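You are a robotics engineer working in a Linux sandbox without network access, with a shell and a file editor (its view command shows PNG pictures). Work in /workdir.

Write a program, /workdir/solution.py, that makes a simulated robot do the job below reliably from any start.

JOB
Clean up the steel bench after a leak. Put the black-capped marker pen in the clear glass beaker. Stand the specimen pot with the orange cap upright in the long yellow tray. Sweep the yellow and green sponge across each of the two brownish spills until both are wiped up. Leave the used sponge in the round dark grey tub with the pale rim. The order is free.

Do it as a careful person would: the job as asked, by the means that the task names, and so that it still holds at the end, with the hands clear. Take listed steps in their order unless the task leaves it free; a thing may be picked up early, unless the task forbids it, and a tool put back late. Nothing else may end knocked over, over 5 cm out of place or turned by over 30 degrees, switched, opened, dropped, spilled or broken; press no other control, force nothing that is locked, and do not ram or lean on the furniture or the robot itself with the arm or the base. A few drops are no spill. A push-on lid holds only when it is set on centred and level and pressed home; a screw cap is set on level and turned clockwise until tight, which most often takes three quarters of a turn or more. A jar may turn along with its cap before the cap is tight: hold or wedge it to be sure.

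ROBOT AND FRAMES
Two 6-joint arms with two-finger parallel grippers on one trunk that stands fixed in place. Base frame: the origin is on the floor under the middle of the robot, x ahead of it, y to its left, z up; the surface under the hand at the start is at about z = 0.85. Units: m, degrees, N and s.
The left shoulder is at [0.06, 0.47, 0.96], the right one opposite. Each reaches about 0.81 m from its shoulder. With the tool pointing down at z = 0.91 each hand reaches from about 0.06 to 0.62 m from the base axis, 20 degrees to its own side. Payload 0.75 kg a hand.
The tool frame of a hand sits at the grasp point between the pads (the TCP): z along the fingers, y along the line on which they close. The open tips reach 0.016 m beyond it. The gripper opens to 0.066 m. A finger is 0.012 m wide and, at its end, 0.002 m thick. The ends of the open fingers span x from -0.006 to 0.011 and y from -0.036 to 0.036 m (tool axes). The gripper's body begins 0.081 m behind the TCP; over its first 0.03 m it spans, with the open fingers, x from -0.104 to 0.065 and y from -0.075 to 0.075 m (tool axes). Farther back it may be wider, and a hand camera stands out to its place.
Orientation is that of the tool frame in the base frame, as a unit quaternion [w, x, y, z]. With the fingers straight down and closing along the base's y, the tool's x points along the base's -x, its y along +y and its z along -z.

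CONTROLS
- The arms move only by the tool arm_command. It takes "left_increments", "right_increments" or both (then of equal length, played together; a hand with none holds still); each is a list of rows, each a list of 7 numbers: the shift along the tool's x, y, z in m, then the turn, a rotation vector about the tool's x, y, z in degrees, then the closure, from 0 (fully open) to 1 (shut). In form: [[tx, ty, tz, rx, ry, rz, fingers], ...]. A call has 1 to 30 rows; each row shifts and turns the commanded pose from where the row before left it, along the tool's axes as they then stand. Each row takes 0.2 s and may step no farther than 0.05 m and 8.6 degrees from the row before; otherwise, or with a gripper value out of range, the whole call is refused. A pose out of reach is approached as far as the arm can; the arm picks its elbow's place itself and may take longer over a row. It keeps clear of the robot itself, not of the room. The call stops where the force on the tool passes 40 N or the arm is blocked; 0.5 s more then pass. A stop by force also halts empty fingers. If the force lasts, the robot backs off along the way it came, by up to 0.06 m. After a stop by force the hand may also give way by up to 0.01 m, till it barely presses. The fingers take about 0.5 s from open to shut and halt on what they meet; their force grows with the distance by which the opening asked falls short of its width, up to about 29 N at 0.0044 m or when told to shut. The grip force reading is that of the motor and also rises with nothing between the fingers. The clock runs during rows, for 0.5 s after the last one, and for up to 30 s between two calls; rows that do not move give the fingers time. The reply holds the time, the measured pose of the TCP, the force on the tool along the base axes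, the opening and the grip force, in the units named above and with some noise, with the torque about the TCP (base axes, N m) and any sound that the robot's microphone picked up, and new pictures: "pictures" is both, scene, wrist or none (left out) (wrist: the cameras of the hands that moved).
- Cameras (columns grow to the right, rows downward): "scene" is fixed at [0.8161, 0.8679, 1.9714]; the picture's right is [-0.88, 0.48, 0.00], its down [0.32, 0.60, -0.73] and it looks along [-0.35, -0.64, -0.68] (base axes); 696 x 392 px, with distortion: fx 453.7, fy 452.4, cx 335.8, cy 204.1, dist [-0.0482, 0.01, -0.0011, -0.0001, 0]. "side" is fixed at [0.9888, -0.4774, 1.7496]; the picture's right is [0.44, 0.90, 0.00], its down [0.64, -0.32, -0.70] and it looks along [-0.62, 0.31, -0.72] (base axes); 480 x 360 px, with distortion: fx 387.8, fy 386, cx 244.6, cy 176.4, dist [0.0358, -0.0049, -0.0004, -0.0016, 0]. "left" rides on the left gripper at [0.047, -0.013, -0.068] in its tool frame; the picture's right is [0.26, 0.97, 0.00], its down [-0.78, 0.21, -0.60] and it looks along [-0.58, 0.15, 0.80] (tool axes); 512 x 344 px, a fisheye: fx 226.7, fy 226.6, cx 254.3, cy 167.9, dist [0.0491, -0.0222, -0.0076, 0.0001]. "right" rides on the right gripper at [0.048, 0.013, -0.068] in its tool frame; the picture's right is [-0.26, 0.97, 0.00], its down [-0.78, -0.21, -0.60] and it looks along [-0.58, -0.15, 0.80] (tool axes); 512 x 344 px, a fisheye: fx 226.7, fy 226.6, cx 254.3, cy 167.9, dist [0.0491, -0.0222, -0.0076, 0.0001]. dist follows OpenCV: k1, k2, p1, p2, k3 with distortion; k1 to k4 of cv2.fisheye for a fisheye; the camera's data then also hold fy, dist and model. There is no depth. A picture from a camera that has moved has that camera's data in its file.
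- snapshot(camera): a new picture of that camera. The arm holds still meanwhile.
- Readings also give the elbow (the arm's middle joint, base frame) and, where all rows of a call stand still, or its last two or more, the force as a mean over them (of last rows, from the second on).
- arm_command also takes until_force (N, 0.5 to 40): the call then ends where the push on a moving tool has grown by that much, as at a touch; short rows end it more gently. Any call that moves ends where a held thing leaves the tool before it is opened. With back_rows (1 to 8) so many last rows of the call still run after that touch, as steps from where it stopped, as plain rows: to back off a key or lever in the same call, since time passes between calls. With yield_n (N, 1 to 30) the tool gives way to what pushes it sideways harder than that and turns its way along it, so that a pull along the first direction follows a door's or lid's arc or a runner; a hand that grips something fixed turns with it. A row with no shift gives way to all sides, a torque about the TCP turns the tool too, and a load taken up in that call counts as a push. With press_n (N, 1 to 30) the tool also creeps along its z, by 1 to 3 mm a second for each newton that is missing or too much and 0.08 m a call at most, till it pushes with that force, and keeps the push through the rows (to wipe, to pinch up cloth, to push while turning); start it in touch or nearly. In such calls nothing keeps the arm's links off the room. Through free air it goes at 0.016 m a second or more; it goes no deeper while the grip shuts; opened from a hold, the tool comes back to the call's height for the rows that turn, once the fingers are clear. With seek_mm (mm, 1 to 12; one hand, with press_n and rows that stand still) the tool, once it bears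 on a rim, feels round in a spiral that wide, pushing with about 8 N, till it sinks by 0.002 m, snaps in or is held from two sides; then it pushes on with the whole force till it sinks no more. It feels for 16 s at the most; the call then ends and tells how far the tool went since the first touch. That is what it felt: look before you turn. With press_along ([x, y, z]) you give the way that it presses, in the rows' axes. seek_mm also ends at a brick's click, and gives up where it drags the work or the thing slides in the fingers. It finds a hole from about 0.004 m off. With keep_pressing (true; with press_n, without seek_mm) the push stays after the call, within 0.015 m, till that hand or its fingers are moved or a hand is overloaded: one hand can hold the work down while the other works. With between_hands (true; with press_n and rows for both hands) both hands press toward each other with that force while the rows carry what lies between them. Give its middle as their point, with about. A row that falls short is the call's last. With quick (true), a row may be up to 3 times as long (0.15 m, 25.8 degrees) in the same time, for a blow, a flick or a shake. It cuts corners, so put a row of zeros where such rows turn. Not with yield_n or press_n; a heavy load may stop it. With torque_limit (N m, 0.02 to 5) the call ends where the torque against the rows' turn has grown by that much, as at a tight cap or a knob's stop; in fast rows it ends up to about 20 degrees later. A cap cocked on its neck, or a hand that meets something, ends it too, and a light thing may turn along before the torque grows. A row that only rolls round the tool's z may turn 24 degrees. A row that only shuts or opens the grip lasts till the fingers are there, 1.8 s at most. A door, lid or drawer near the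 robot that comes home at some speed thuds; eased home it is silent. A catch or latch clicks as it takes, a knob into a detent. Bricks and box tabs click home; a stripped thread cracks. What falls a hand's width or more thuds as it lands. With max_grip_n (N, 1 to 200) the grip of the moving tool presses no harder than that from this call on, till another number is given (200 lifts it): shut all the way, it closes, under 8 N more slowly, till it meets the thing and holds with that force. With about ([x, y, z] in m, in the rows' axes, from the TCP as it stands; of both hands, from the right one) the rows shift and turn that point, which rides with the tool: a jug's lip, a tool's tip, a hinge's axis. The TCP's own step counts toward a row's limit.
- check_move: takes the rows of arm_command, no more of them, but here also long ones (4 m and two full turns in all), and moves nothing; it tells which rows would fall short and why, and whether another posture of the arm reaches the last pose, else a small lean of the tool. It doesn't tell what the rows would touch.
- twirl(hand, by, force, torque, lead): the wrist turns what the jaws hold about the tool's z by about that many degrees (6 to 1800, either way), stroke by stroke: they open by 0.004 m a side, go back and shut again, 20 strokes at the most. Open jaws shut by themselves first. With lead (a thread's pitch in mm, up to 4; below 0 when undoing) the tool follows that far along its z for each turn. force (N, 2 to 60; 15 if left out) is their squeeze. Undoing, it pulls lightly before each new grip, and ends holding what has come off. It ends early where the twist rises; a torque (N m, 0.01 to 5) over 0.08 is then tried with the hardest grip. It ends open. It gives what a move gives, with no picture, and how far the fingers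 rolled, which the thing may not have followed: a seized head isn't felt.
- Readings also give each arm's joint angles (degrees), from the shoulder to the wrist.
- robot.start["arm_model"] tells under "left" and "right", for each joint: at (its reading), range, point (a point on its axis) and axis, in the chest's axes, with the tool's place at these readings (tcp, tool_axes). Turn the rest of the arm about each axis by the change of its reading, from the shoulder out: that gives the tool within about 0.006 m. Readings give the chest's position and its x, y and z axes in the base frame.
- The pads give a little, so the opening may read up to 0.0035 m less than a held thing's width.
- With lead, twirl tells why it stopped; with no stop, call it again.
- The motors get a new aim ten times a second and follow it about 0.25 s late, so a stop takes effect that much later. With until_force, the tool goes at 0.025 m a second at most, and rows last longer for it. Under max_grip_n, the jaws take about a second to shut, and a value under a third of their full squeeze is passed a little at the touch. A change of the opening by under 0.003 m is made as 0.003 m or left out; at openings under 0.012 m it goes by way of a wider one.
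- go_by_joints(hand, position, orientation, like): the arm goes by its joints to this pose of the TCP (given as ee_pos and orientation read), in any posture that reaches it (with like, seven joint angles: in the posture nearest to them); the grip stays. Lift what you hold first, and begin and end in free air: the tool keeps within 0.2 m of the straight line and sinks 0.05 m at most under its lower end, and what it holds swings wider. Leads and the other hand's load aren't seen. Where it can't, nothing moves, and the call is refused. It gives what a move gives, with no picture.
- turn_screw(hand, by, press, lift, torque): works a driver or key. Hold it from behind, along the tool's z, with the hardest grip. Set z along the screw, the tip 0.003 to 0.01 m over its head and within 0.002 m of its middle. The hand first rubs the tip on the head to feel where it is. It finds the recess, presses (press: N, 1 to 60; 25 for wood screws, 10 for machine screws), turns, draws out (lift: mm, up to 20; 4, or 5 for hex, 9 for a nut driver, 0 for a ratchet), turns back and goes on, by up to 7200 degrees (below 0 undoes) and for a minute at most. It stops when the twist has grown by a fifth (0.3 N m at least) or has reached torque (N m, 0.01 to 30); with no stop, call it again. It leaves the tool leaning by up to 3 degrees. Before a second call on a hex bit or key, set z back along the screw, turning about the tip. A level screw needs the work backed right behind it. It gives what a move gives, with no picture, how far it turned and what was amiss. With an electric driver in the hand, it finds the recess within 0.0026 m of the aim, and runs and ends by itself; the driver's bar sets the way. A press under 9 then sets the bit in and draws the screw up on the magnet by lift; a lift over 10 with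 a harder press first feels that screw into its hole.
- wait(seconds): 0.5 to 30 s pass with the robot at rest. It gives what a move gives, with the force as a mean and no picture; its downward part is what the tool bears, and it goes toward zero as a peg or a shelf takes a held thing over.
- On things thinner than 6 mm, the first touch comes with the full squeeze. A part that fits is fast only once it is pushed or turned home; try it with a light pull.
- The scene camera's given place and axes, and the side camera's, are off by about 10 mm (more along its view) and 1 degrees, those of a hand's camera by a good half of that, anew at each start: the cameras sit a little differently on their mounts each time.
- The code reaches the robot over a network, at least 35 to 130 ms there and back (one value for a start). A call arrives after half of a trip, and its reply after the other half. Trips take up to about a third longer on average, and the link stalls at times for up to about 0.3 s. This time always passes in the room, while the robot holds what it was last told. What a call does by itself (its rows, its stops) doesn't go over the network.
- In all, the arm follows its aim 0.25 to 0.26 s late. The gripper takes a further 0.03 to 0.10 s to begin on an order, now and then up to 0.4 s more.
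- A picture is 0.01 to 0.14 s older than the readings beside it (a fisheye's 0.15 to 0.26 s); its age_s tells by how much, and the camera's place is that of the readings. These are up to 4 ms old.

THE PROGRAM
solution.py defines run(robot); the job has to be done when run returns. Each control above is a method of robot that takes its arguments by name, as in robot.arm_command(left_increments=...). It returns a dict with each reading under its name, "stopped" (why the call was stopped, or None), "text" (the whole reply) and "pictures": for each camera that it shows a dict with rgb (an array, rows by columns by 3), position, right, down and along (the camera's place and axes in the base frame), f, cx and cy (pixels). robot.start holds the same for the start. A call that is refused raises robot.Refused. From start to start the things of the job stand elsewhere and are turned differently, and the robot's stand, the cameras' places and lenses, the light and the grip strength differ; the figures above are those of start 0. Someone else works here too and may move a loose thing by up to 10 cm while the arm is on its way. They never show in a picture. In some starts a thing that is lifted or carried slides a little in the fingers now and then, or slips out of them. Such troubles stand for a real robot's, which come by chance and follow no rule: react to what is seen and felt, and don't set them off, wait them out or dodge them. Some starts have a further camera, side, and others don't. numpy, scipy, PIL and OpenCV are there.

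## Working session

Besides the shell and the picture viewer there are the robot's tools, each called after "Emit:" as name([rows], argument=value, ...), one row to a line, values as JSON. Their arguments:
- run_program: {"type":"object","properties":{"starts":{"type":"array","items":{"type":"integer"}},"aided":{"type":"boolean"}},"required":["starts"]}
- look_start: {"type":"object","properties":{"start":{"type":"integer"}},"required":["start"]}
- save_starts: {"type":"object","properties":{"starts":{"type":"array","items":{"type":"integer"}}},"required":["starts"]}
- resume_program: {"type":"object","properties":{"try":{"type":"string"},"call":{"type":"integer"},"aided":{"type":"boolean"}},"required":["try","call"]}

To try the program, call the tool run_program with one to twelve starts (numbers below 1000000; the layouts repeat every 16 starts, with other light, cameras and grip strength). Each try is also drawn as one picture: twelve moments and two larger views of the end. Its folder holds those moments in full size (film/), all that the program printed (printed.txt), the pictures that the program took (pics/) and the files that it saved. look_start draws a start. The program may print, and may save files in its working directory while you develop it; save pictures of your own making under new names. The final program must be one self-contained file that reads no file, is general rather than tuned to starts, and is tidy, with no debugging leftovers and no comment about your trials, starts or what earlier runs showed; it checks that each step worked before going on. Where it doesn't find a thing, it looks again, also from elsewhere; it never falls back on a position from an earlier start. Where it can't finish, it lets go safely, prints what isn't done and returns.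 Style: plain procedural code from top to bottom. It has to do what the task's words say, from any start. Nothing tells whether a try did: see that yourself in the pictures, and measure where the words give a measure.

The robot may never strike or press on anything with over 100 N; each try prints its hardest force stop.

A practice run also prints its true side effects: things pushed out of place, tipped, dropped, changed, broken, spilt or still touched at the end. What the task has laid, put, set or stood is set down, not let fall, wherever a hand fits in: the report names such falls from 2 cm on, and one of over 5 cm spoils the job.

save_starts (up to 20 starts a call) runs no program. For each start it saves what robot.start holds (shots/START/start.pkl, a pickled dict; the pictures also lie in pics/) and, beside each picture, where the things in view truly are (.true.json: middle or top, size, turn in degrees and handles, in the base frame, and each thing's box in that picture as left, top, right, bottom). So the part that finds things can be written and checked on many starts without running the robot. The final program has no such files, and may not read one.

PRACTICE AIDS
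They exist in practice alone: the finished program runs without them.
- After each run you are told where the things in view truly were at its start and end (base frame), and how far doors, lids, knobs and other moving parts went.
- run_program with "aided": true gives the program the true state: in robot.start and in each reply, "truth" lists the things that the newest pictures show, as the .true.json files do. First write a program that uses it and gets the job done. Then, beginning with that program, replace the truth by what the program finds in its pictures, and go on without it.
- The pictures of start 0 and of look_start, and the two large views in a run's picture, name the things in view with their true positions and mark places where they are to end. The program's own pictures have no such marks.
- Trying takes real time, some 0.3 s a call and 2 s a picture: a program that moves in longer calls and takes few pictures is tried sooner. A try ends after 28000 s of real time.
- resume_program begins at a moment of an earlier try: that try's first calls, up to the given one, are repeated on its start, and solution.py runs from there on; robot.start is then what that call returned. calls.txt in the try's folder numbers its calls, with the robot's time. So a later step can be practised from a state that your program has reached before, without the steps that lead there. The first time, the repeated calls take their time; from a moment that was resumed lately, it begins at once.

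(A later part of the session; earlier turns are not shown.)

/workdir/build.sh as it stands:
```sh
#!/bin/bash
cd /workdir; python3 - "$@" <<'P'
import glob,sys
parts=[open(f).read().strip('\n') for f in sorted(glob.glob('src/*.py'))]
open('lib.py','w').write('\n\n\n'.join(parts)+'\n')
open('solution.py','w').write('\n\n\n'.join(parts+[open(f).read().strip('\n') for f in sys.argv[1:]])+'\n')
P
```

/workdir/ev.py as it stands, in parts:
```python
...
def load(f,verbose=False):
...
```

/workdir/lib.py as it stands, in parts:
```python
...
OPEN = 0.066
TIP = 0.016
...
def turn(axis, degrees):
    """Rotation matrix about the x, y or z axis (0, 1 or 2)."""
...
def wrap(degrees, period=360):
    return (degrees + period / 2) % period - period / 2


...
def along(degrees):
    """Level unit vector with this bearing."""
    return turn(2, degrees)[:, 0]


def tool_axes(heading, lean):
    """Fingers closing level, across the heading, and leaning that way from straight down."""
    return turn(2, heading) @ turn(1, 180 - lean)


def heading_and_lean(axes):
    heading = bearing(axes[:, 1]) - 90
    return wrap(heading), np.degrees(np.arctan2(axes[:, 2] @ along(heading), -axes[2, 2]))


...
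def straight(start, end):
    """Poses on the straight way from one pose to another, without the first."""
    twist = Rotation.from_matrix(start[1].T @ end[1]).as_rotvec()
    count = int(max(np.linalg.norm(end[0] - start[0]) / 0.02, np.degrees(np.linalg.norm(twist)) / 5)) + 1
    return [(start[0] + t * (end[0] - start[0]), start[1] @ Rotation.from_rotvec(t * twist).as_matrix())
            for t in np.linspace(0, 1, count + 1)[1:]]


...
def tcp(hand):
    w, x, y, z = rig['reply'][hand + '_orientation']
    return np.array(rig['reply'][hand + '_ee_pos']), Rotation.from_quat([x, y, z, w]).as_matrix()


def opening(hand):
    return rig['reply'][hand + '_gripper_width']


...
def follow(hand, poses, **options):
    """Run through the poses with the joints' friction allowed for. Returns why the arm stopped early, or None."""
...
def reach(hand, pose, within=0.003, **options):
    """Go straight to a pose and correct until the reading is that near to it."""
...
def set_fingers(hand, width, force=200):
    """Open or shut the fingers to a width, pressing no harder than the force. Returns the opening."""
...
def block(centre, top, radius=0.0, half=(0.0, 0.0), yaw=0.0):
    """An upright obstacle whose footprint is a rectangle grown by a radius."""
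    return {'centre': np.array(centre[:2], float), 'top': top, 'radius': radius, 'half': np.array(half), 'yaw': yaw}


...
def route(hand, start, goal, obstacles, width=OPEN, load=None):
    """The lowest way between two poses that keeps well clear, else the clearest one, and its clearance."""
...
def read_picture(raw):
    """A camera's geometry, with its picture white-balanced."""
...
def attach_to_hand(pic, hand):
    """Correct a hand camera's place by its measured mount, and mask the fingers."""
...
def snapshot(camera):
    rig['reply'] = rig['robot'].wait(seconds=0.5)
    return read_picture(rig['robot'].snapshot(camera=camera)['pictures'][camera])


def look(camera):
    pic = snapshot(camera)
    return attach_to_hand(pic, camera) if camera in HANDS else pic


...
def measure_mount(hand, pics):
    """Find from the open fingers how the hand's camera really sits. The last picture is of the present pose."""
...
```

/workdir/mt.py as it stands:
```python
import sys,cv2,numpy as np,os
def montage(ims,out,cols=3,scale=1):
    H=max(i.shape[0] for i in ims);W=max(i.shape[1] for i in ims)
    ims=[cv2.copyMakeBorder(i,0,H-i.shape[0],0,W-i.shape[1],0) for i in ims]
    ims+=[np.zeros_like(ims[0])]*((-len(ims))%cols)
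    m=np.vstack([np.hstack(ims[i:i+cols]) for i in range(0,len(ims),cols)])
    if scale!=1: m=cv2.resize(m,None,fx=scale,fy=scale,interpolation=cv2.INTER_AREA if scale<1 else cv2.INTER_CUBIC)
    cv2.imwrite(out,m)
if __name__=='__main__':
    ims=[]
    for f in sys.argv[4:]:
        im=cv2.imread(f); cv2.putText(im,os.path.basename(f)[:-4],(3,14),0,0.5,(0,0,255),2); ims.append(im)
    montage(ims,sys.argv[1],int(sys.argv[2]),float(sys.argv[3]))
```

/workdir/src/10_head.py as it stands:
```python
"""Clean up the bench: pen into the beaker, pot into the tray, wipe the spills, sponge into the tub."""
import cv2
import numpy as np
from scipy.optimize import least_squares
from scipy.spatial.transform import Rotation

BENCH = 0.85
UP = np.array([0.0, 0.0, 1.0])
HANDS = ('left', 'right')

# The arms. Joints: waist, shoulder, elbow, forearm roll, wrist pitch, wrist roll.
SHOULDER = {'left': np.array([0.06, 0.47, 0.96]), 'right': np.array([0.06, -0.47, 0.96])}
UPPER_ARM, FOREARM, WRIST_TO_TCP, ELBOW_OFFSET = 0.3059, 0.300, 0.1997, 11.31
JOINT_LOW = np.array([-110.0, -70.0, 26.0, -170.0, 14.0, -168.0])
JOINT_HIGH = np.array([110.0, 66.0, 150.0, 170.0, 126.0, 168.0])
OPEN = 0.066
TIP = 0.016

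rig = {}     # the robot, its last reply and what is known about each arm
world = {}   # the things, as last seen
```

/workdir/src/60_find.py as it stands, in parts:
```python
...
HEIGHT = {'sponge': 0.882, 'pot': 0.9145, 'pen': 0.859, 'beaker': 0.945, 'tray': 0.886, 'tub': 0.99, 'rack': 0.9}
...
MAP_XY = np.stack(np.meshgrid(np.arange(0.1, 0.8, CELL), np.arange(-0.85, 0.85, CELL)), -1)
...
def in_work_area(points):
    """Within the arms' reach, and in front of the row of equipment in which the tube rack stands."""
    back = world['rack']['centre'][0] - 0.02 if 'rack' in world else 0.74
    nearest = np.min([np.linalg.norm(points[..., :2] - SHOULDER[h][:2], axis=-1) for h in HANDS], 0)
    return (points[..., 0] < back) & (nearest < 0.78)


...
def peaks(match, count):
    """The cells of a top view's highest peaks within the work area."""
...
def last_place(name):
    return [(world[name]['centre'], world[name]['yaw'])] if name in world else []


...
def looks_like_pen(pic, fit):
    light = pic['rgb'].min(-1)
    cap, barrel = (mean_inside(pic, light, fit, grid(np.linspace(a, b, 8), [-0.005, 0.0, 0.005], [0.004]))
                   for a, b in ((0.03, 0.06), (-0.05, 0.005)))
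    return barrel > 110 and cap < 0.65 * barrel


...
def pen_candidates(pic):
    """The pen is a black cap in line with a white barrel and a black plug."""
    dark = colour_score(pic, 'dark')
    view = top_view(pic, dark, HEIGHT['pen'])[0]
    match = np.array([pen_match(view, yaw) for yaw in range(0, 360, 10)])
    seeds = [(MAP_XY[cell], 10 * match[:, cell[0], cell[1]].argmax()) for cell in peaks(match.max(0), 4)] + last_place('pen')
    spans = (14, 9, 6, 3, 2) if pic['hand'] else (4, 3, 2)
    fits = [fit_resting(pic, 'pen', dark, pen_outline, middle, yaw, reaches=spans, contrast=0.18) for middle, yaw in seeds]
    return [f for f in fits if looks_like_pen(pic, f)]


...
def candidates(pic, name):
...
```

```bash
cd /workdir; python3 - <<'P'
s=open('src/60_find.py').read()
s=s.replace("""    seeds = [(MAP_XY[cell], 10 * match[:, cell[0], cell[1]].argmax()) for cell in peaks(match.max(0), 4)] + last_place('pen')
""","""    seeds = [(MAP_XY[cell], 10 * match[:, cell[0], cell[1]].argmax()) for cell in peaks(match.max(0), 20)]
    seeds = [(middle, yaw) for middle, yaw in seeds
             if looks_like_pen(pic, {'centre': np.r_[middle, HEIGHT['pen']], 'axes': turn(2, yaw)})][:4] + last_place('pen')
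""")
open('src/60_find.py','w').write(s)
s=open('src/10_head.py').read()
s+='''

class Trouble(Exception):
    """A step didn't go as it should."""
'''
open('src/10_head.py','w').write(s)
P
cat > src/70_track.py <<'P'
# ---------------------------------------------------------------- keeping track of the things

SURE = {'rack': 0.6, 'tub': 0.7, 'tray': 0.7, 'beaker': 0.78, 'pot': 0.9, 'sponge': 0.85, 'pen': 0.8}
SYMMETRY = {'rack': 180, 'tray': 180, 'sponge': 180, 'pen': 360}


def apart(a, b):
    return np.linalg.norm((a['centre'] - b['centre'])[:2])


def turned(name, a, b):
    """Degrees by which a thing is turned from one sighting to another."""
    return wrap(b['yaw'] - a['yaw'], SYMMETRY[name]) if name in SYMMETRY else 0.0


def sighting(pic, name):
    """The best fit that convinces on its own, or a fair one that lies where the thing was. Else None."""
    old, good = world.get(name), []
    for fit in candidates(pic, name):
        fit['expected'] = old is not None and apart(fit, old) < 0.04 and abs(turned(name, old, fit)) < 20
        if fit['expected']:
            convincing = fit['support'] > SURE[name] - 0.2 and fit['in_view'] > 0.35
        else:
            convincing = fit['support'] > SURE[name] and fit['in_view'] > 0.8
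        if convincing and (name == 'rack' or in_work_area(fit['centre'])):
            good.append(fit)
    if not good:
        return None
    fit = max(good, key=lambda f: f['support'] * np.sqrt(f['in_view']))
    fit['yaw'] = old['yaw'] + turned(name, old, fit) if old else fit['yaw'] * (name in SYMMETRY)
    distance = np.linalg.norm(fit['centre'] - pic['at'])
    fit['doubt'] = (0.06 * distance ** 2 / (pic['at'][2] - BENCH) if pic['hand'] else 0.022) / fit['in_view'] + 0.003
    return fit


def agree(name, pics):
    """Place a thing where most of the pictures put it."""
    world.pop(name, None)
    fits = [fit for fit in (sighting(pic, name) for pic in pics) if fit]
    groups = [[g for g in fits if apart(f, g) < 0.045 and abs(turned(name, f, g)) < 20] for f in fits]
    if groups:
        group = max(groups, key=lambda group: sum(f['support'] ** 4 / f['doubt'] for f in group))
        weights = [f['doubt'] ** -2 for f in group]
        centre = np.average([f['centre'] for f in group], 0, weights)
        yaw = group[0]['yaw'] + np.average([turned(name, group[0], f) for f in group], 0, weights)
        world[name] = {'centre': np.r_[centre[:2], HEIGHT[name]], 'yaw': yaw, 'doubt': sum(weights) ** -0.5}


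def update(pic, target=None):
    """Take in what a picture shows. Returns the sighting of the target, which always counts."""
    seen = None
    for name in [n for n in SURE if n in world and not world[n].get('away')]:
        old = world[name]
        old['doubt'] *= 1.1
        if name == target or pic['hand'] is None or np.linalg.norm(old['centre'] - pic['at']) < 0.42:
            fit = sighting(pic, name)
            if fit and name == target:
                world[name] = seen = fit
            elif fit and (fit['doubt'] < old['doubt'] if fit['expected'] else name != 'rack' and apart(fit, old) < 0.14):
                world[name] = dict(fit, centre=np.r_[fit['centre'][:2], HEIGHT[name]])
    return seen


def obstacles(ignore=()):
    """What stands on the bench, as blocks."""
    sizes = {'tub': (0.99, 0.108, (0, 0)), 'tray': (0.892, 0, (0.122, 0.028)), 'beaker': (0.945, 0.038, (0, 0)),
             'pot': (0.925, 0.021, (0, 0)), 'sponge': (0.882, 0, (0.048, 0.033)), 'pen': (0.868, 0.009, (0.06, 0))}
    blocks = [block(world[name]['centre'], *size, world[name]['yaw']) for name, size in sizes.items()
              if name in world and name not in ignore and not world[name].get('away')]
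    if 'rack' in world:
        x, y = world['rack']['centre'][:2]
        blocks += [block([x, y], 0.957, 0, (0.028, 0.065)), block([x + 0.46, y], 0.9, 0, (0.5, 1.5)),
                   block([x + 0.56, y], 1.0, 0, (0.5, 1.5)), block([x + 0.48, y - 1.08], 1.2, 0, (0.5, 0.5))]
    return blocks
P
cat > exp.py <<'P'
import pickle
np.set_printoptions(linewidth=200,suppress=True,precision=4)
A=np.array
def begin(robot):
    rig.update(robot=robot,reply=robot.start)
    for h in HANDS: rig[h]={'lag':np.array([0,-0.3,-0.2,0,-0.4,0.]),'closure':0.0,'mount':(np.zeros(3),np.eye(3))}
def go(h,pose,ignore=()):
    ps,room=route(h,tcp(h),pose,obstacles(ignore))
    s=follow(h,ps); print('go',h,pose[0],'room',round(room,3),s)
def state(h,tag):
    r=rig['reply']; print(tag,'t',r['time_s'],'tcp',tcp(h)[0],'hl',np.round(heading_and_lean(tcp(h)[1]),1),'F',r[h+'_contact_force'],'w',opening(h),'g',r[h+'_grasp_force'],r['stopped'])
def truth(n='sponge'):
    r=rig['robot'].snapshot(camera='scene')
    for t in r.get('truth',[]):
        if t['name']==n: print('   truth',t)
def run(robot):
    begin(robot)
    pics=[read_picture(robot.start['pictures']['scene'])]
    go('right',(A([0.32,-0.42,1.14]),tool_axes(10,0)))
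    raw=[read_picture(robot.start['pictures']['left'])]
    for p,hd in(([0.3,0.12,1.13],-20),([0.3,0.35,1.13],-20),([0.44,0.3,1.13],-20)):
        go('left',(A(p),tool_axes(hd,0))); raw.append(snapshot('left'))
        print('mount',measure_mount('left',raw)); pics.append(attach_to_hand(dict(raw[-1]),'left'))
    for n in SURE: agree(n,pics); print(n,world.get(n))
    h='left'
    def grasp(k):
        s=world['sponge']; R=tool_axes(s['yaw']+k,20); return s['centre']-0.004*UP,R
    k=min((0,180),key=lambda k:abs(wrap(world['sponge']['yaw']+k+40)))
    for i,d in enumerate((0.1,0.045,0.028,0.028)):
        p,R=grasp(k); pose=(p-d*R[:,2],R)
        if i==0: go(h,pose)
        reach(h,pose,0.001); e=(tcp(h)[0]-pose[0])@R
        f=update(look(h),'sponge'); print(d,'reach err',e,'sponge in tool',(f['centre']-tcp(h)[0])@tcp(h)[1],f['support'],f['in_view'],'yaw',wrap(f['yaw']-heading_and_lean(tcp(h)[1])[0],180),f['centre'])
    truth(); state(h,'above')
    p,R=grasp(k); print(follow(h,straight(tcp(h),(p,R)))); state(h,'down'); print(p); look(h); truth()
    for w in (0.055,0.045):
        set_fingers(h,w); state(h,'shut'); look(h)
    truth()
    reach(h,(p+0.05*UP,R)); state(h,'up'); look(h); truth()
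    pickle.dump((world,{h:rig[h] for h in HANDS}),open('state.pkl','wb'))
P
./build.sh exp.py
```

```text
(no output)
```

Emit:
run_program(starts=[0], aided=true)

```text
start 0: the program ran to its end; ended at 60 s after 48 calls; force stops 0; side effects: sponge is still touched; sponge was laid on the spill, not wiped over it; picture: runs/006_start0/film.png
truly, at the start (base frame, m): marker pen middle [0.412, 0.147, 0.859], turned 177.0 degrees; lab beaker middle [0.447, 0.298, 0.897], turned 23.0 degrees; specimen pot middle [0.305, -0.13, 0.884], turned 90.0 degrees; drip tray top [0.296, 0.364, 0.854], turned -81.0 degrees; sponge middle [0.322, 0.069, 0.866]; waste tub middle [0.393, -0.514, 0.92], turned -9.0 degrees; pot cap middle [0.305, -0.13, 0.915], turned 90.0 degrees; tube cap middle [0.567, 0.152, 0.948], turned -99.0 degrees; tube cap middle [0.567, 0.188, 0.948], turned -110.0 degrees; tube cap middle [0.603, 0.116, 0.948], turned -66.0 degrees; yellow drip tray middle [0.296, 0.366, 0.871], turned -81.0 degrees; sample tube middle [0.567, 0.152, 0.903], turned -99.0 degrees; tube cap middle [0.603, 0.188, 0.948], turned -77.0 degrees; sample tube middle [0.567, 0.188, 0.903], turned -110.0 degrees; tube cap middle [0.603, 0.224, 0.948], turned -88.0 degrees; sample tube middle [0.603, 0.116, 0.903], turned -66.0 degrees
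truly, at the end (base frame, m): marker pen middle [0.412, 0.147, 0.859], turned 177.0 degrees; lab beaker middle [0.447, 0.298, 0.897], turned 23.0 degrees; specimen pot middle [0.305, -0.13, 0.884], turned 90.0 degrees; drip tray top [0.296, 0.364, 0.854], turned -81.0 degrees; sponge middle [0.319, 0.07, 0.911]; waste tub middle [0.393, -0.514, 0.92], turned -9.0 degrees; pot cap middle [0.305, -0.13, 0.915], turned 90.0 degrees; tube cap middle [0.567, 0.152, 0.948], turned -99.0 degrees; sample tube middle [0.567, 0.152, 0.903], turned -99.0 degrees; tube cap middle [0.567, 0.188, 0.948], turned -110.0 degrees; sample tube middle [0.567, 0.188, 0.903], turned -110.0 degrees; tube cap middle [0.603, 0.116, 0.948], turned -66.0 degrees; sample tube middle [0.603, 0.116, 0.903], turned -66.0 degrees; blue tube rack middle [0.585, 0.17, 0.875], turned -90.0 degrees; petri dish lid middle [0.585, -0.035, 0.861], turned -65.0 degrees; chocolate agar dish middle [0.585, -0.035, 0.857], turned -65.0 degrees
truly, parts that move: turntable disc turns from 0 (shut) to 360 (open) degrees: 0 at the start, 0 to 0 on the way, 0 at the end
86 ]), 'yaw': np.float64(98.07532289707268), 'doubt': np.float64(0.014511150040678954)}
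beaker {'centre': array([0.4527, 0.2905, 0.945 ]), 'yaw': np.float64(0.0), 'doubt': np.float64(0.011243926887494857)}
pot {'centre': array([ 0.3099, -0.1442,  0.9145]), 'yaw': np.float64(0.0), 'doubt': np.float64(0.024999999999999998)}
sponge {'centre': array([0.3244, 0.0535, 0.882 ]), 'yaw': np.float64(92.05106545305426), 'doubt': np.float64(0.014218300068491873)}
pen {'centre': array([0.4171, 0.1339, 0.859 ]), 'yaw': np.float64(175.18670581865703), 'doubt': np.float64(0.019952908970788757)}
go left [0.3232 0.0877 0.972 ] room 0.072 None
0.1 reach err [ 0.0009 -0.0008  0.0021] sponge in tool [0.0023 0.0009 0.0896] 1.0 1.0 yaw -0.7636919012618932 [0.3238 0.0597 0.884 ]
0.045 reach err [0.0005 0.0003 0.0002] sponge in tool [-0.0014 -0.0012  0.0397] 1.0 1.0 yaw -0.05762132010687537 [0.3222 0.0605 0.8842]
0.028 reach err [-0.0001 -0.0003  0.0002] sponge in tool [-0.0004 -0.0004  0.0236] 1.0 1.0 yaw 0.17786639926498538 [0.3216 0.0612 0.8845]
0.028 reach err [-0.0002  0.0006  0.0006] sponge in tool [-0.0014 -0.0003  0.0236] 1.0 1.0 yaw 0.08593275957537116 [0.3218 0.0611 0.8846]
   truth {'name': 'sponge', 'centre': [0.322, 0.069, 0.866], 'corners': [[0.29, 0.112, 0.853], [0.294, 0.023, 0.853], [0.354, 0.026, 0.853], [0.35, 0.115, 0.879]], 'top_z': 0.882}
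above t 46.8 tcp [0.3219 0.0705 0.9063] hl [-88.8  20. ] F [4.9, -9.4, -3.9] w 0.066 g 0.2 None
None
down t 50.1 tcp [0.3188 0.0617 0.8819] hl [-88.6  20. ] F [-7.3, 11.7, 4.0] w 0.066 g 0.2 None
[0.3218 0.0611 0.8806]
   truth {'name': 'sponge', 'centre': [0.318, 0.068, 0.871], 'corners': [[0.282, 0.108, 0.878], [0.29, 0.021, 0.876], [0.354, 0.026, 0.864], [0.346, 0.116, 0.869]], 'top_z': 0.896}
shut t 53.0 tcp [0.3201 0.0591 0.8818] hl [-88.5  20.3] F [-5.4, 5.7, 2.3] w 0.054 g 2.5 None
shut t 55.6 tcp [0.3198 0.0587 0.8819] hl [-88.5  20.5] F [-6.8, 6.0, 4.3] w 0.0453 g 4.1 None
   truth {'name': 'sponge', 'centre': [0.32, 0.065, 0.874], 'corners': [[0.282, 0.103, 0.876], [0.291, 0.02, 0.874], [0.356, 0.025, 0.872], [0.348, 0.113, 0.877]], 'top_z': 0.902}
up t 58.8 tcp [0.3226 0.0631 0.9319] hl [-88.4  19.7] F [-1.4, 2.1, -1.4] w 0.0444 g 1.5 stopped in row 3 (left hand): the held thing left the tool; the commanded pose is now the measured one
   truth {'name': 'sponge', 'centre': [0.319, 0.07, 0.911], 'corners': [[0.284, 0.111, 0.905], [0.292, 0.024, 0.898], [0.354, 0.028, 0.917], [0.347, 0.117, 0.924]], 'top_z': 0.945}
```

```bash
cd /workdir; ls runs/006_start0/pics | grep png | tr '\n' ' '; ls runs/006_start0/film; python3 mt.py v/a.png 3 1 $(ls runs/006_start0/pics/*left.png | tail -6); tail -16 runs/006_start0/calls.txt | cut -c1-200
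```

```text
000_left.png 000_right.png 000_scene.png 000_side.png 005_left.png 008_left.png 012_left.png 022_left.png 025_left.png 030_left.png 038_left.png 039_scene.png 042_left.png 043_scene.png 046_left.png 050_left.png 051_scene.png 054_left.png 055_scene.png 00_0s.png
01_6s.png
02_12s.png
03_25s.png
04_30s.png
05_38s.png
06_49s.png
07_51s.png
08_57s.png
09_57s.png
10_60s.png
11_60s.png
33 49.1 s snapshot
34 50.1 s arm_command
35 51.2 s wait
36 51.2 s snapshot
37 51.4 s snapshot
38 53.0 s arm_command
39 54.1 s wait
40 54.2 s snapshot
41 55.6 s arm_command
42 56.7 s wait
43 56.8 s snapshot
44 56.9 s snapshot
45 58.8 s arm_command
46 59.9 s wait
47 59.9 s snapshot
48 60.1 s snapshot
```

View /workdir/v/a.png

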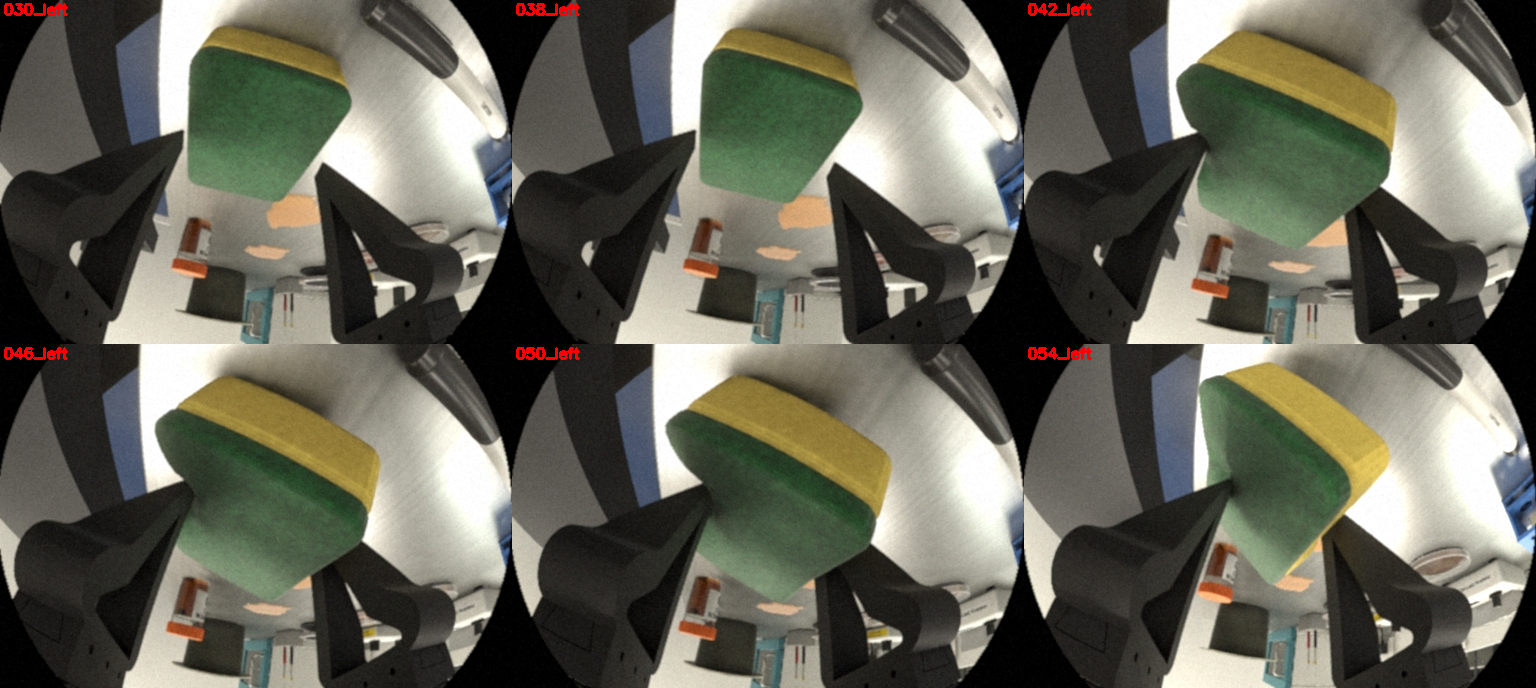

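```bash
cd /workdir; python3 - <<'P'
s=open('exp.py').read()
open('expbase.py','w').write(s[:s.index("def run(robot)")])
P
cat > exp.py <<'P'
def run(robot):
    begin(robot); w,r=pickle.load(open('/workdir/runs/006_start0/state.pkl','rb')); world.update(w)
    for h in HANDS: rig[h]['mount']=r[h]['mount']
    h='left'; rig['reply']=robot.wait(seconds=0.5)
    s=world['sponge']; hd=heading_and_lean(tcp(h)[1])[0]; side=1
    def pose(out,depth,roll):
        R=Rotation.from_rotvec(np.radians(-side*roll)*along(hd)).as_matrix()@tool_axes(hd,20)
        tip=s['centre']+side*(0.0325+out)*along(hd+90)-depth*UP
        return tip-R@[0.003,side*0.034,TIP],R
    follow(h,straight(tcp(h),pose(0.007,-0.008,14))); state(h,'p1')
    s=update(look(h),'sponge'); print(s['centre'],s['support'])
    for tag,ps in (('p2',[(0.007,-0.008,14),(0.007,0.008,14)]),('p3',[(-0.004,0.008,14)]),('p4',[(-0.005,0.008,7),(-0.007,0.008,0)]),('p5',[(-0.007,0.022,0)])):
        path=[tcp(h)]
        for p in ps: path+=straight(path[-1],pose(*p))
        follow(h,path[1:]); state(h,tag); print('   err',(tcp(h)[0]-path[-1][0])@tcp(h)[1]); look(h); truth()
    for w in (0.05,0.04):
        set_fingers(h,w); state(h,'shut'); look(h)
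    truth()
    p,R=tcp(h); reach(h,(p+0.05*UP,R)); state(h,'up'); look(h); truth()
P
./build.sh expbase.py exp.py
```

```text
(no output)
```

Emit:
resume_program(try="006_start0", call=33, aided=true)

```text
start 0: the program ran to its end; ended at 74 s after 33 calls; force stops 0; side effects: sponge is still touched; sponge was laid on the spill, not wiped over it; picture: runs/007_start0/film.png
truly, at the start (base frame, m): marker pen middle [0.412, 0.147, 0.859], turned 177.0 degrees; lab beaker middle [0.447, 0.298, 0.897], turned 23.0 degrees; specimen pot middle [0.305, -0.13, 0.884], turned 90.0 degrees; drip tray top [0.296, 0.364, 0.854], turned -81.0 degrees; sponge middle [0.322, 0.069, 0.866]; waste tub middle [0.393, -0.514, 0.92], turned -9.0 degrees; pot cap middle [0.305, -0.13, 0.915], turned 90.0 degrees; tube cap middle [0.567, 0.152, 0.948], turned -99.0 degrees; tube cap middle [0.567, 0.188, 0.948], turned -110.0 degrees; tube cap middle [0.603, 0.116, 0.948], turned -66.0 degrees; yellow drip tray middle [0.296, 0.366, 0.871], turned -81.0 degrees; sample tube middle [0.567, 0.152, 0.903], turned -99.0 degrees; tube cap middle [0.603, 0.188, 0.948], turned -77.0 degrees; sample tube middle [0.567, 0.188, 0.903], turned -110.0 degrees; tube cap middle [0.603, 0.224, 0.948], turned -88.0 degrees; sample tube middle [0.603, 0.116, 0.903], turned -66.0 degrees
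truly, at the end (base frame, m): marker pen middle [0.412, 0.147, 0.859], turned 177.0 degrees; lab beaker middle [0.447, 0.298, 0.897], turned 23.0 degrees; specimen pot middle [0.305, -0.13, 0.884], turned 90.0 degrees; drip tray top [0.296, 0.364, 0.854], turned -81.0 degrees; sponge middle [0.315, 0.069, 0.914]; waste tub middle [0.393, -0.514, 0.92], turned -9.0 degrees; pot cap middle [0.305, -0.13, 0.915], turned 90.0 degrees; sample tube middle [0.567, 0.152, 0.903], turned -99.0 degrees; tube cap middle [0.567, 0.152, 0.948], turned -99.0 degrees; sample tube middle [0.567, 0.188, 0.903], turned -110.0 degrees; tube cap middle [0.567, 0.188, 0.948], turned -110.0 degrees; blue tube rack middle [0.585, 0.17, 0.875], turned -90.0 degrees; sample tube middle [0.603, 0.116, 0.903], turned -66.0 degrees; tube cap middle [0.603, 0.116, 0.948], turned -66.0 degrees; petri dish lid middle [0.585, -0.035, 0.861], turned -65.0 degrees; chocolate agar dish middle [0.585, -0.035, 0.857], turned -65.0 degrees
truly, parts that move: turntable disc turns from 0 (shut) to 360 (open) degrees: 0 at the start, 0 to 0 on the way, 0 at the end
p1 t 51.4 tcp [0.3334 0.0642 0.9258] hl [-88.4  21.1] F [-11.9, 13.0, -2.2] w 0.066 g 0.0 None
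[0.3236 0.0621 0.8812] 1.0
p2 t 55.6 tcp [0.3337 0.0652 0.897 ] hl [-89.   20.9] F [3.1, -3.4, 6.4] w 0.066 g 0.0 None
   err [ 0.0003 -0.0003 -0.0001]
   truth {'name': 'sponge', 'centre': [0.322, 0.069, 0.866], 'corners': [[0.29, 0.112, 0.853], [0.294, 0.023, 0.853], [0.354, 0.026, 0.853], [0.35, 0.115, 0.879]], 'top_z': 0.882}
p3 t 57.8 tcp [0.3226 0.0642 0.8982] hl [-89.   20.7] F [13.3, -12.7, -1.9] w 0.066 g 0.0 None
   err [-0.0009 -0.0007 -0.0009]
   truth {'name': 'sponge', 'centre': [0.319, 0.069, 0.866], 'corners': [[0.286, 0.112, 0.879], [0.292, 0.022, 0.879], [0.352, 0.026, 0.853], [0.346, 0.115, 0.853]], 'top_z': 0.882}
p4 t 60.5 tcp [0.3152 0.0631 0.8916] hl [-88.7  20.5] F [10.8, -13.4, -2.3] w 0.066 g 0.1 None
   err [-0.0022  0.0001 -0.0017]
   truth {'name': 'sponge', 'centre': [0.317, 0.069, 0.866], 'corners': [[0.285, 0.112, 0.879], [0.29, 0.023, 0.853], [0.35, 0.026, 0.853], [0.345, 0.115, 0.853]], 'top_z': 0.882}
p5 t 62.8 tcp [0.3142 0.0643 0.8748] hl [-88.8  20. ] F [3.1, -1.9, 5.9] w 0.066 g 0.0 None
   err [-0.0001 -0.0009  0.0005]
   truth {'name': 'sponge', 'centre': [0.316, 0.069, 0.866], 'corners': [[0.284, 0.112, 0.879], [0.289, 0.022, 0.853], [0.349, 0.026, 0.853], [0.344, 0.115, 0.853]], 'top_z': 0.882}
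shut t 65.6 tcp [0.3135 0.0646 0.8734] hl [-88.8  19.9] F [-3.1, 6.1, -1.8] w 0.0498 g 4.9 stopped in row 2 (left hand): the held thing left the tool; the commanded pose is now the measured one
shut t 68.5 tcp [0.3135 0.0644 0.8738] hl [-88.8  19.9] F [-2.8, 3.0, -0.9] w 0.0342 g 10.3 stopped in row 2 (left hand): the held thing left the tool; the commanded pose is now the measured one
   truth {'name': 'sponge', 'centre': [0.316, 0.069, 0.867], 'corners': [[0.283, 0.11, 0.854], [0.287, 0.023, 0.879], [0.349, 0.027, 0.88], [0.344, 0.113, 0.854]], 'top_z': 0.883}
up t 72.6 tcp [0.3132 0.0645 0.9238] hl [-88.5  19.9] F [2.8, -3.1, 6.1] w 0.0408 g 6.9 None
   truth {'name': 'sponge', 'centre': [0.315, 0.069, 0.914], 'corners': [[0.281, 0.109, 0.9], [0.287, 0.023, 0.902], [0.349, 0.027, 0.902], [0.344, 0.113, 0.901]], 'top_z': 0.931}
```

```bash
cd /workdir; python3 mt.py v/a.png 4 0.75 $(ls runs/007_start0/pics/*left.png | tail -8)
```

```text
(no output)
```

View /workdir/v/a.png

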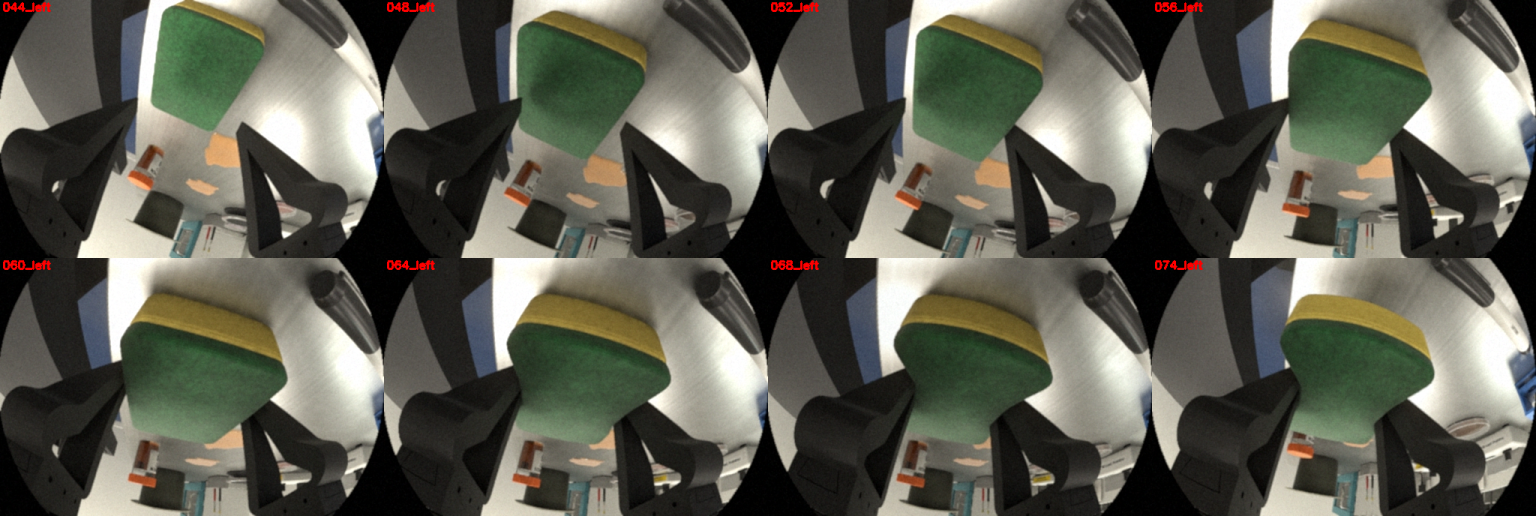

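```bash
cd /workdir; tail -4 runs/007_start0/calls.txt; cat > exp.py <<'P'
def run(robot):
    begin(robot); w,r=pickle.load(open('/workdir/runs/006_start0/state.pkl','rb')); world.update(w)
    for h in HANDS: rig[h]['mount']=r[h]['mount']
    h='left'; rig['reply']=robot.wait(seconds=0.5); rig[h]['closure']=1-0.04/OPEN; rig[h]['lag']=A([0,-1.9,-0.5,0,-0.5,0])
    c=A([0.39,-0.063,0]); hd=-58; R=tool_axes(hd,20); u=along(hd)
    home=(c-0.2*u+0.97*UP,R)
    reach(h,home); robot.snapshot(camera='side')
    for z in (0.876,0.872,0.868):
        reach(h,(c-0.1*u+0.89*UP,R)); follow(h,straight(tcp(h),(c-0.09*u+z*UP,R))); state(h,'down')
        for t in (-0.03,0.03):
            follow(h,straight(tcp(h),(c+t*u+z*UP,R))); state(h,'stroke')
        look(h); truth()
        reach(h,(c+0.02*u+0.92*UP,R)); reach(h,home);  robot.snapshot(camera='side')
P
./build.sh expbase.py exp.py
```

```text
63 72.6 s arm_command
64 73.7 s wait
65 73.8 s snapshot
66 73.9 s snapshot
```

Emit:
resume_program(try="007_start0", call=66, aided=true)

```text
start 0: the program ran to its end; ended at 117 s after 41 calls; force stops 1, the hardest at 40 N; side effects: sponge is still touched; picture: runs/008_start0/film.png
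truly, at the start (base frame, m): marker pen middle [0.412, 0.147, 0.859], turned 177.0 degrees; lab beaker middle [0.447, 0.298, 0.897], turned 23.0 degrees; specimen pot middle [0.305, -0.13, 0.884], turned 90.0 degrees; drip tray top [0.296, 0.364, 0.854], turned -81.0 degrees; sponge middle [0.322, 0.069, 0.866]; waste tub middle [0.393, -0.514, 0.92], turned -9.0 degrees; pot cap middle [0.305, -0.13, 0.915], turned 90.0 degrees; tube cap middle [0.567, 0.152, 0.948], turned -99.0 degrees; tube cap middle [0.567, 0.188, 0.948], turned -110.0 degrees; tube cap middle [0.603, 0.116, 0.948], turned -66.0 degrees; yellow drip tray middle [0.296, 0.366, 0.871], turned -81.0 degrees; sample tube middle [0.567, 0.152, 0.903], turned -99.0 degrees; tube cap middle [0.603, 0.188, 0.948], turned -77.0 degrees; sample tube middle [0.567, 0.188, 0.903], turned -110.0 degrees; tube cap middle [0.603, 0.224, 0.948], turned -88.0 degrees; sample tube middle [0.603, 0.116, 0.903], turned -66.0 degrees
truly, at the end (base frame, m): marker pen middle [0.412, 0.147, 0.859], turned 177.0 degrees; lab beaker middle [0.447, 0.298, 0.897], turned 23.0 degrees; specimen pot middle [0.305, -0.13, 0.884], turned 90.0 degrees; drip tray top [0.296, 0.364, 0.854], turned -81.0 degrees; sponge middle [0.288, 0.114, 0.96]; waste tub middle [0.393, -0.514, 0.92], turned -9.0 degrees; pot cap middle [0.305, -0.13, 0.915], turned 90.0 degrees; yellow drip tray middle [0.296, 0.366, 0.871], turned -81.0 degrees; tube cap middle [0.567, 0.152, 0.948], turned -99.0 degrees; tube cap middle [0.567, 0.188, 0.948], turned -110.0 degrees; sample tube middle [0.567, 0.152, 0.903], turned -99.0 degrees; sample tube middle [0.567, 0.188, 0.903], turned -110.0 degrees; tube cap middle [0.603, 0.116, 0.948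], turned -66.0 degrees; blue tube rack middle [0.585, 0.17, 0.875], turned -90.0 degrees; sample tube middle [0.603, 0.116, 0.903], turned -66.0 degrees; tube cap middle [0.603, 0.188, 0.948], turned -77.0 degrees
truly, parts that move: turntable disc turns from 0 (shut) to 360 (open) degrees: 0 at the start, 0 to 0 on the way, 0 at the end
down t 81.5 tcp [0.3424 0.0132 0.8758] hl [-57.8  20.1] F [-7.9, 14.3, 2.0] w 0.0408 g 6.8 None
stroke t 82.7 tcp [ 0.375  -0.0374  0.8748] hl [-57.9  19.9] F [-11.6, 18.8, 0.6] w 0.0408 g 7.0 None
stroke t 83.9 tcp [ 0.4056 -0.0889  0.874 ] hl [-58.   19.7] F [-15.0, 24.8, -0.6] w 0.0408 g 7.1 None
   truth {'name': 'sponge', 'centre': [0.412, -0.084, 0.866], 'corners': [[0.363, -0.065, 0.853], [0.411, -0.138, 0.879], [0.462, -0.103, 0.879], [0.414, -0.032, 0.854]], 'top_z': 0.883}
down t 94.2 tcp [0.3428 0.0121 0.8746] hl [-58.1  20.5] F [-7.7, 14.4, 3.8] w 0.0408 g 7.6 None
stroke t 95.5 tcp [ 0.3748 -0.0397  0.8728] hl [-58.   20.5] F [-13.0, 19.4, 1.9] w 0.0408 g 7.3 None
stroke t 96.7 tcp [ 0.4071 -0.0879  0.8727] hl [-58.1  20.2] F [-15.6, 24.9, 1.9] w 0.0408 g 7.6 None
   truth {'name': 'sponge', 'centre': [0.413, -0.083, 0.866], 'corners': [[0.364, -0.064, 0.853], [0.412, -0.137, 0.879], [0.463, -0.102, 0.879], [0.415, -0.03, 0.854]], 'top_z': 0.883}
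down t 107.1 tcp [0.3432 0.0114 0.8726] hl [-57.9  20.5] F [-9.3, 14.6, 5.2] w 0.0408 g 7.0 None
stroke t 108.3 tcp [ 0.3762 -0.0376  0.872 ] hl [-57.9  20.6] F [-13.5, 19.7, 5.5] w 0.0408 g 7.8 None
stroke t 109.4 tcp [ 0.3882 -0.0558  0.8723] hl [-57.6  20.7] F [15.5, -21.9, 4.4] w 0.0408 g 7.4 stopped in row 3 (left hand): the force on the tool passed its limit at 40 N (the readings are from after the stop); the commanded pose is now the measured one
   truth {'name': 'sponge', 'centre': [0.394, -0.05, 0.866], 'corners': [[0.345, -0.032, 0.853], [0.394, -0.104, 0.879], [0.444, -0.068, 0.879], [0.395, 0.002, 0.853]], 'top_z': 0.883}
```

```bash
cd /workdir; python3 - <<'P'
import cv2,glob,numpy as np
fs=sorted(glob.glob('runs/008_start0/pics/*side.png'))[-4:]; print(fs)
cv2.imwrite('v/a.png',np.hstack([cv2.resize(cv2.imread(f)[60:240,170:350],None,fx=2,fy=2,interpolation=cv2.INTER_CUBIC) for f in fs]))
P
```

```text
['runs/008_start0/pics/083_side.png', 'runs/008_start0/pics/098_side.png', 'runs/008_start0/pics/112_side.png', 'runs/008_start0/pics/126_side.png']
```

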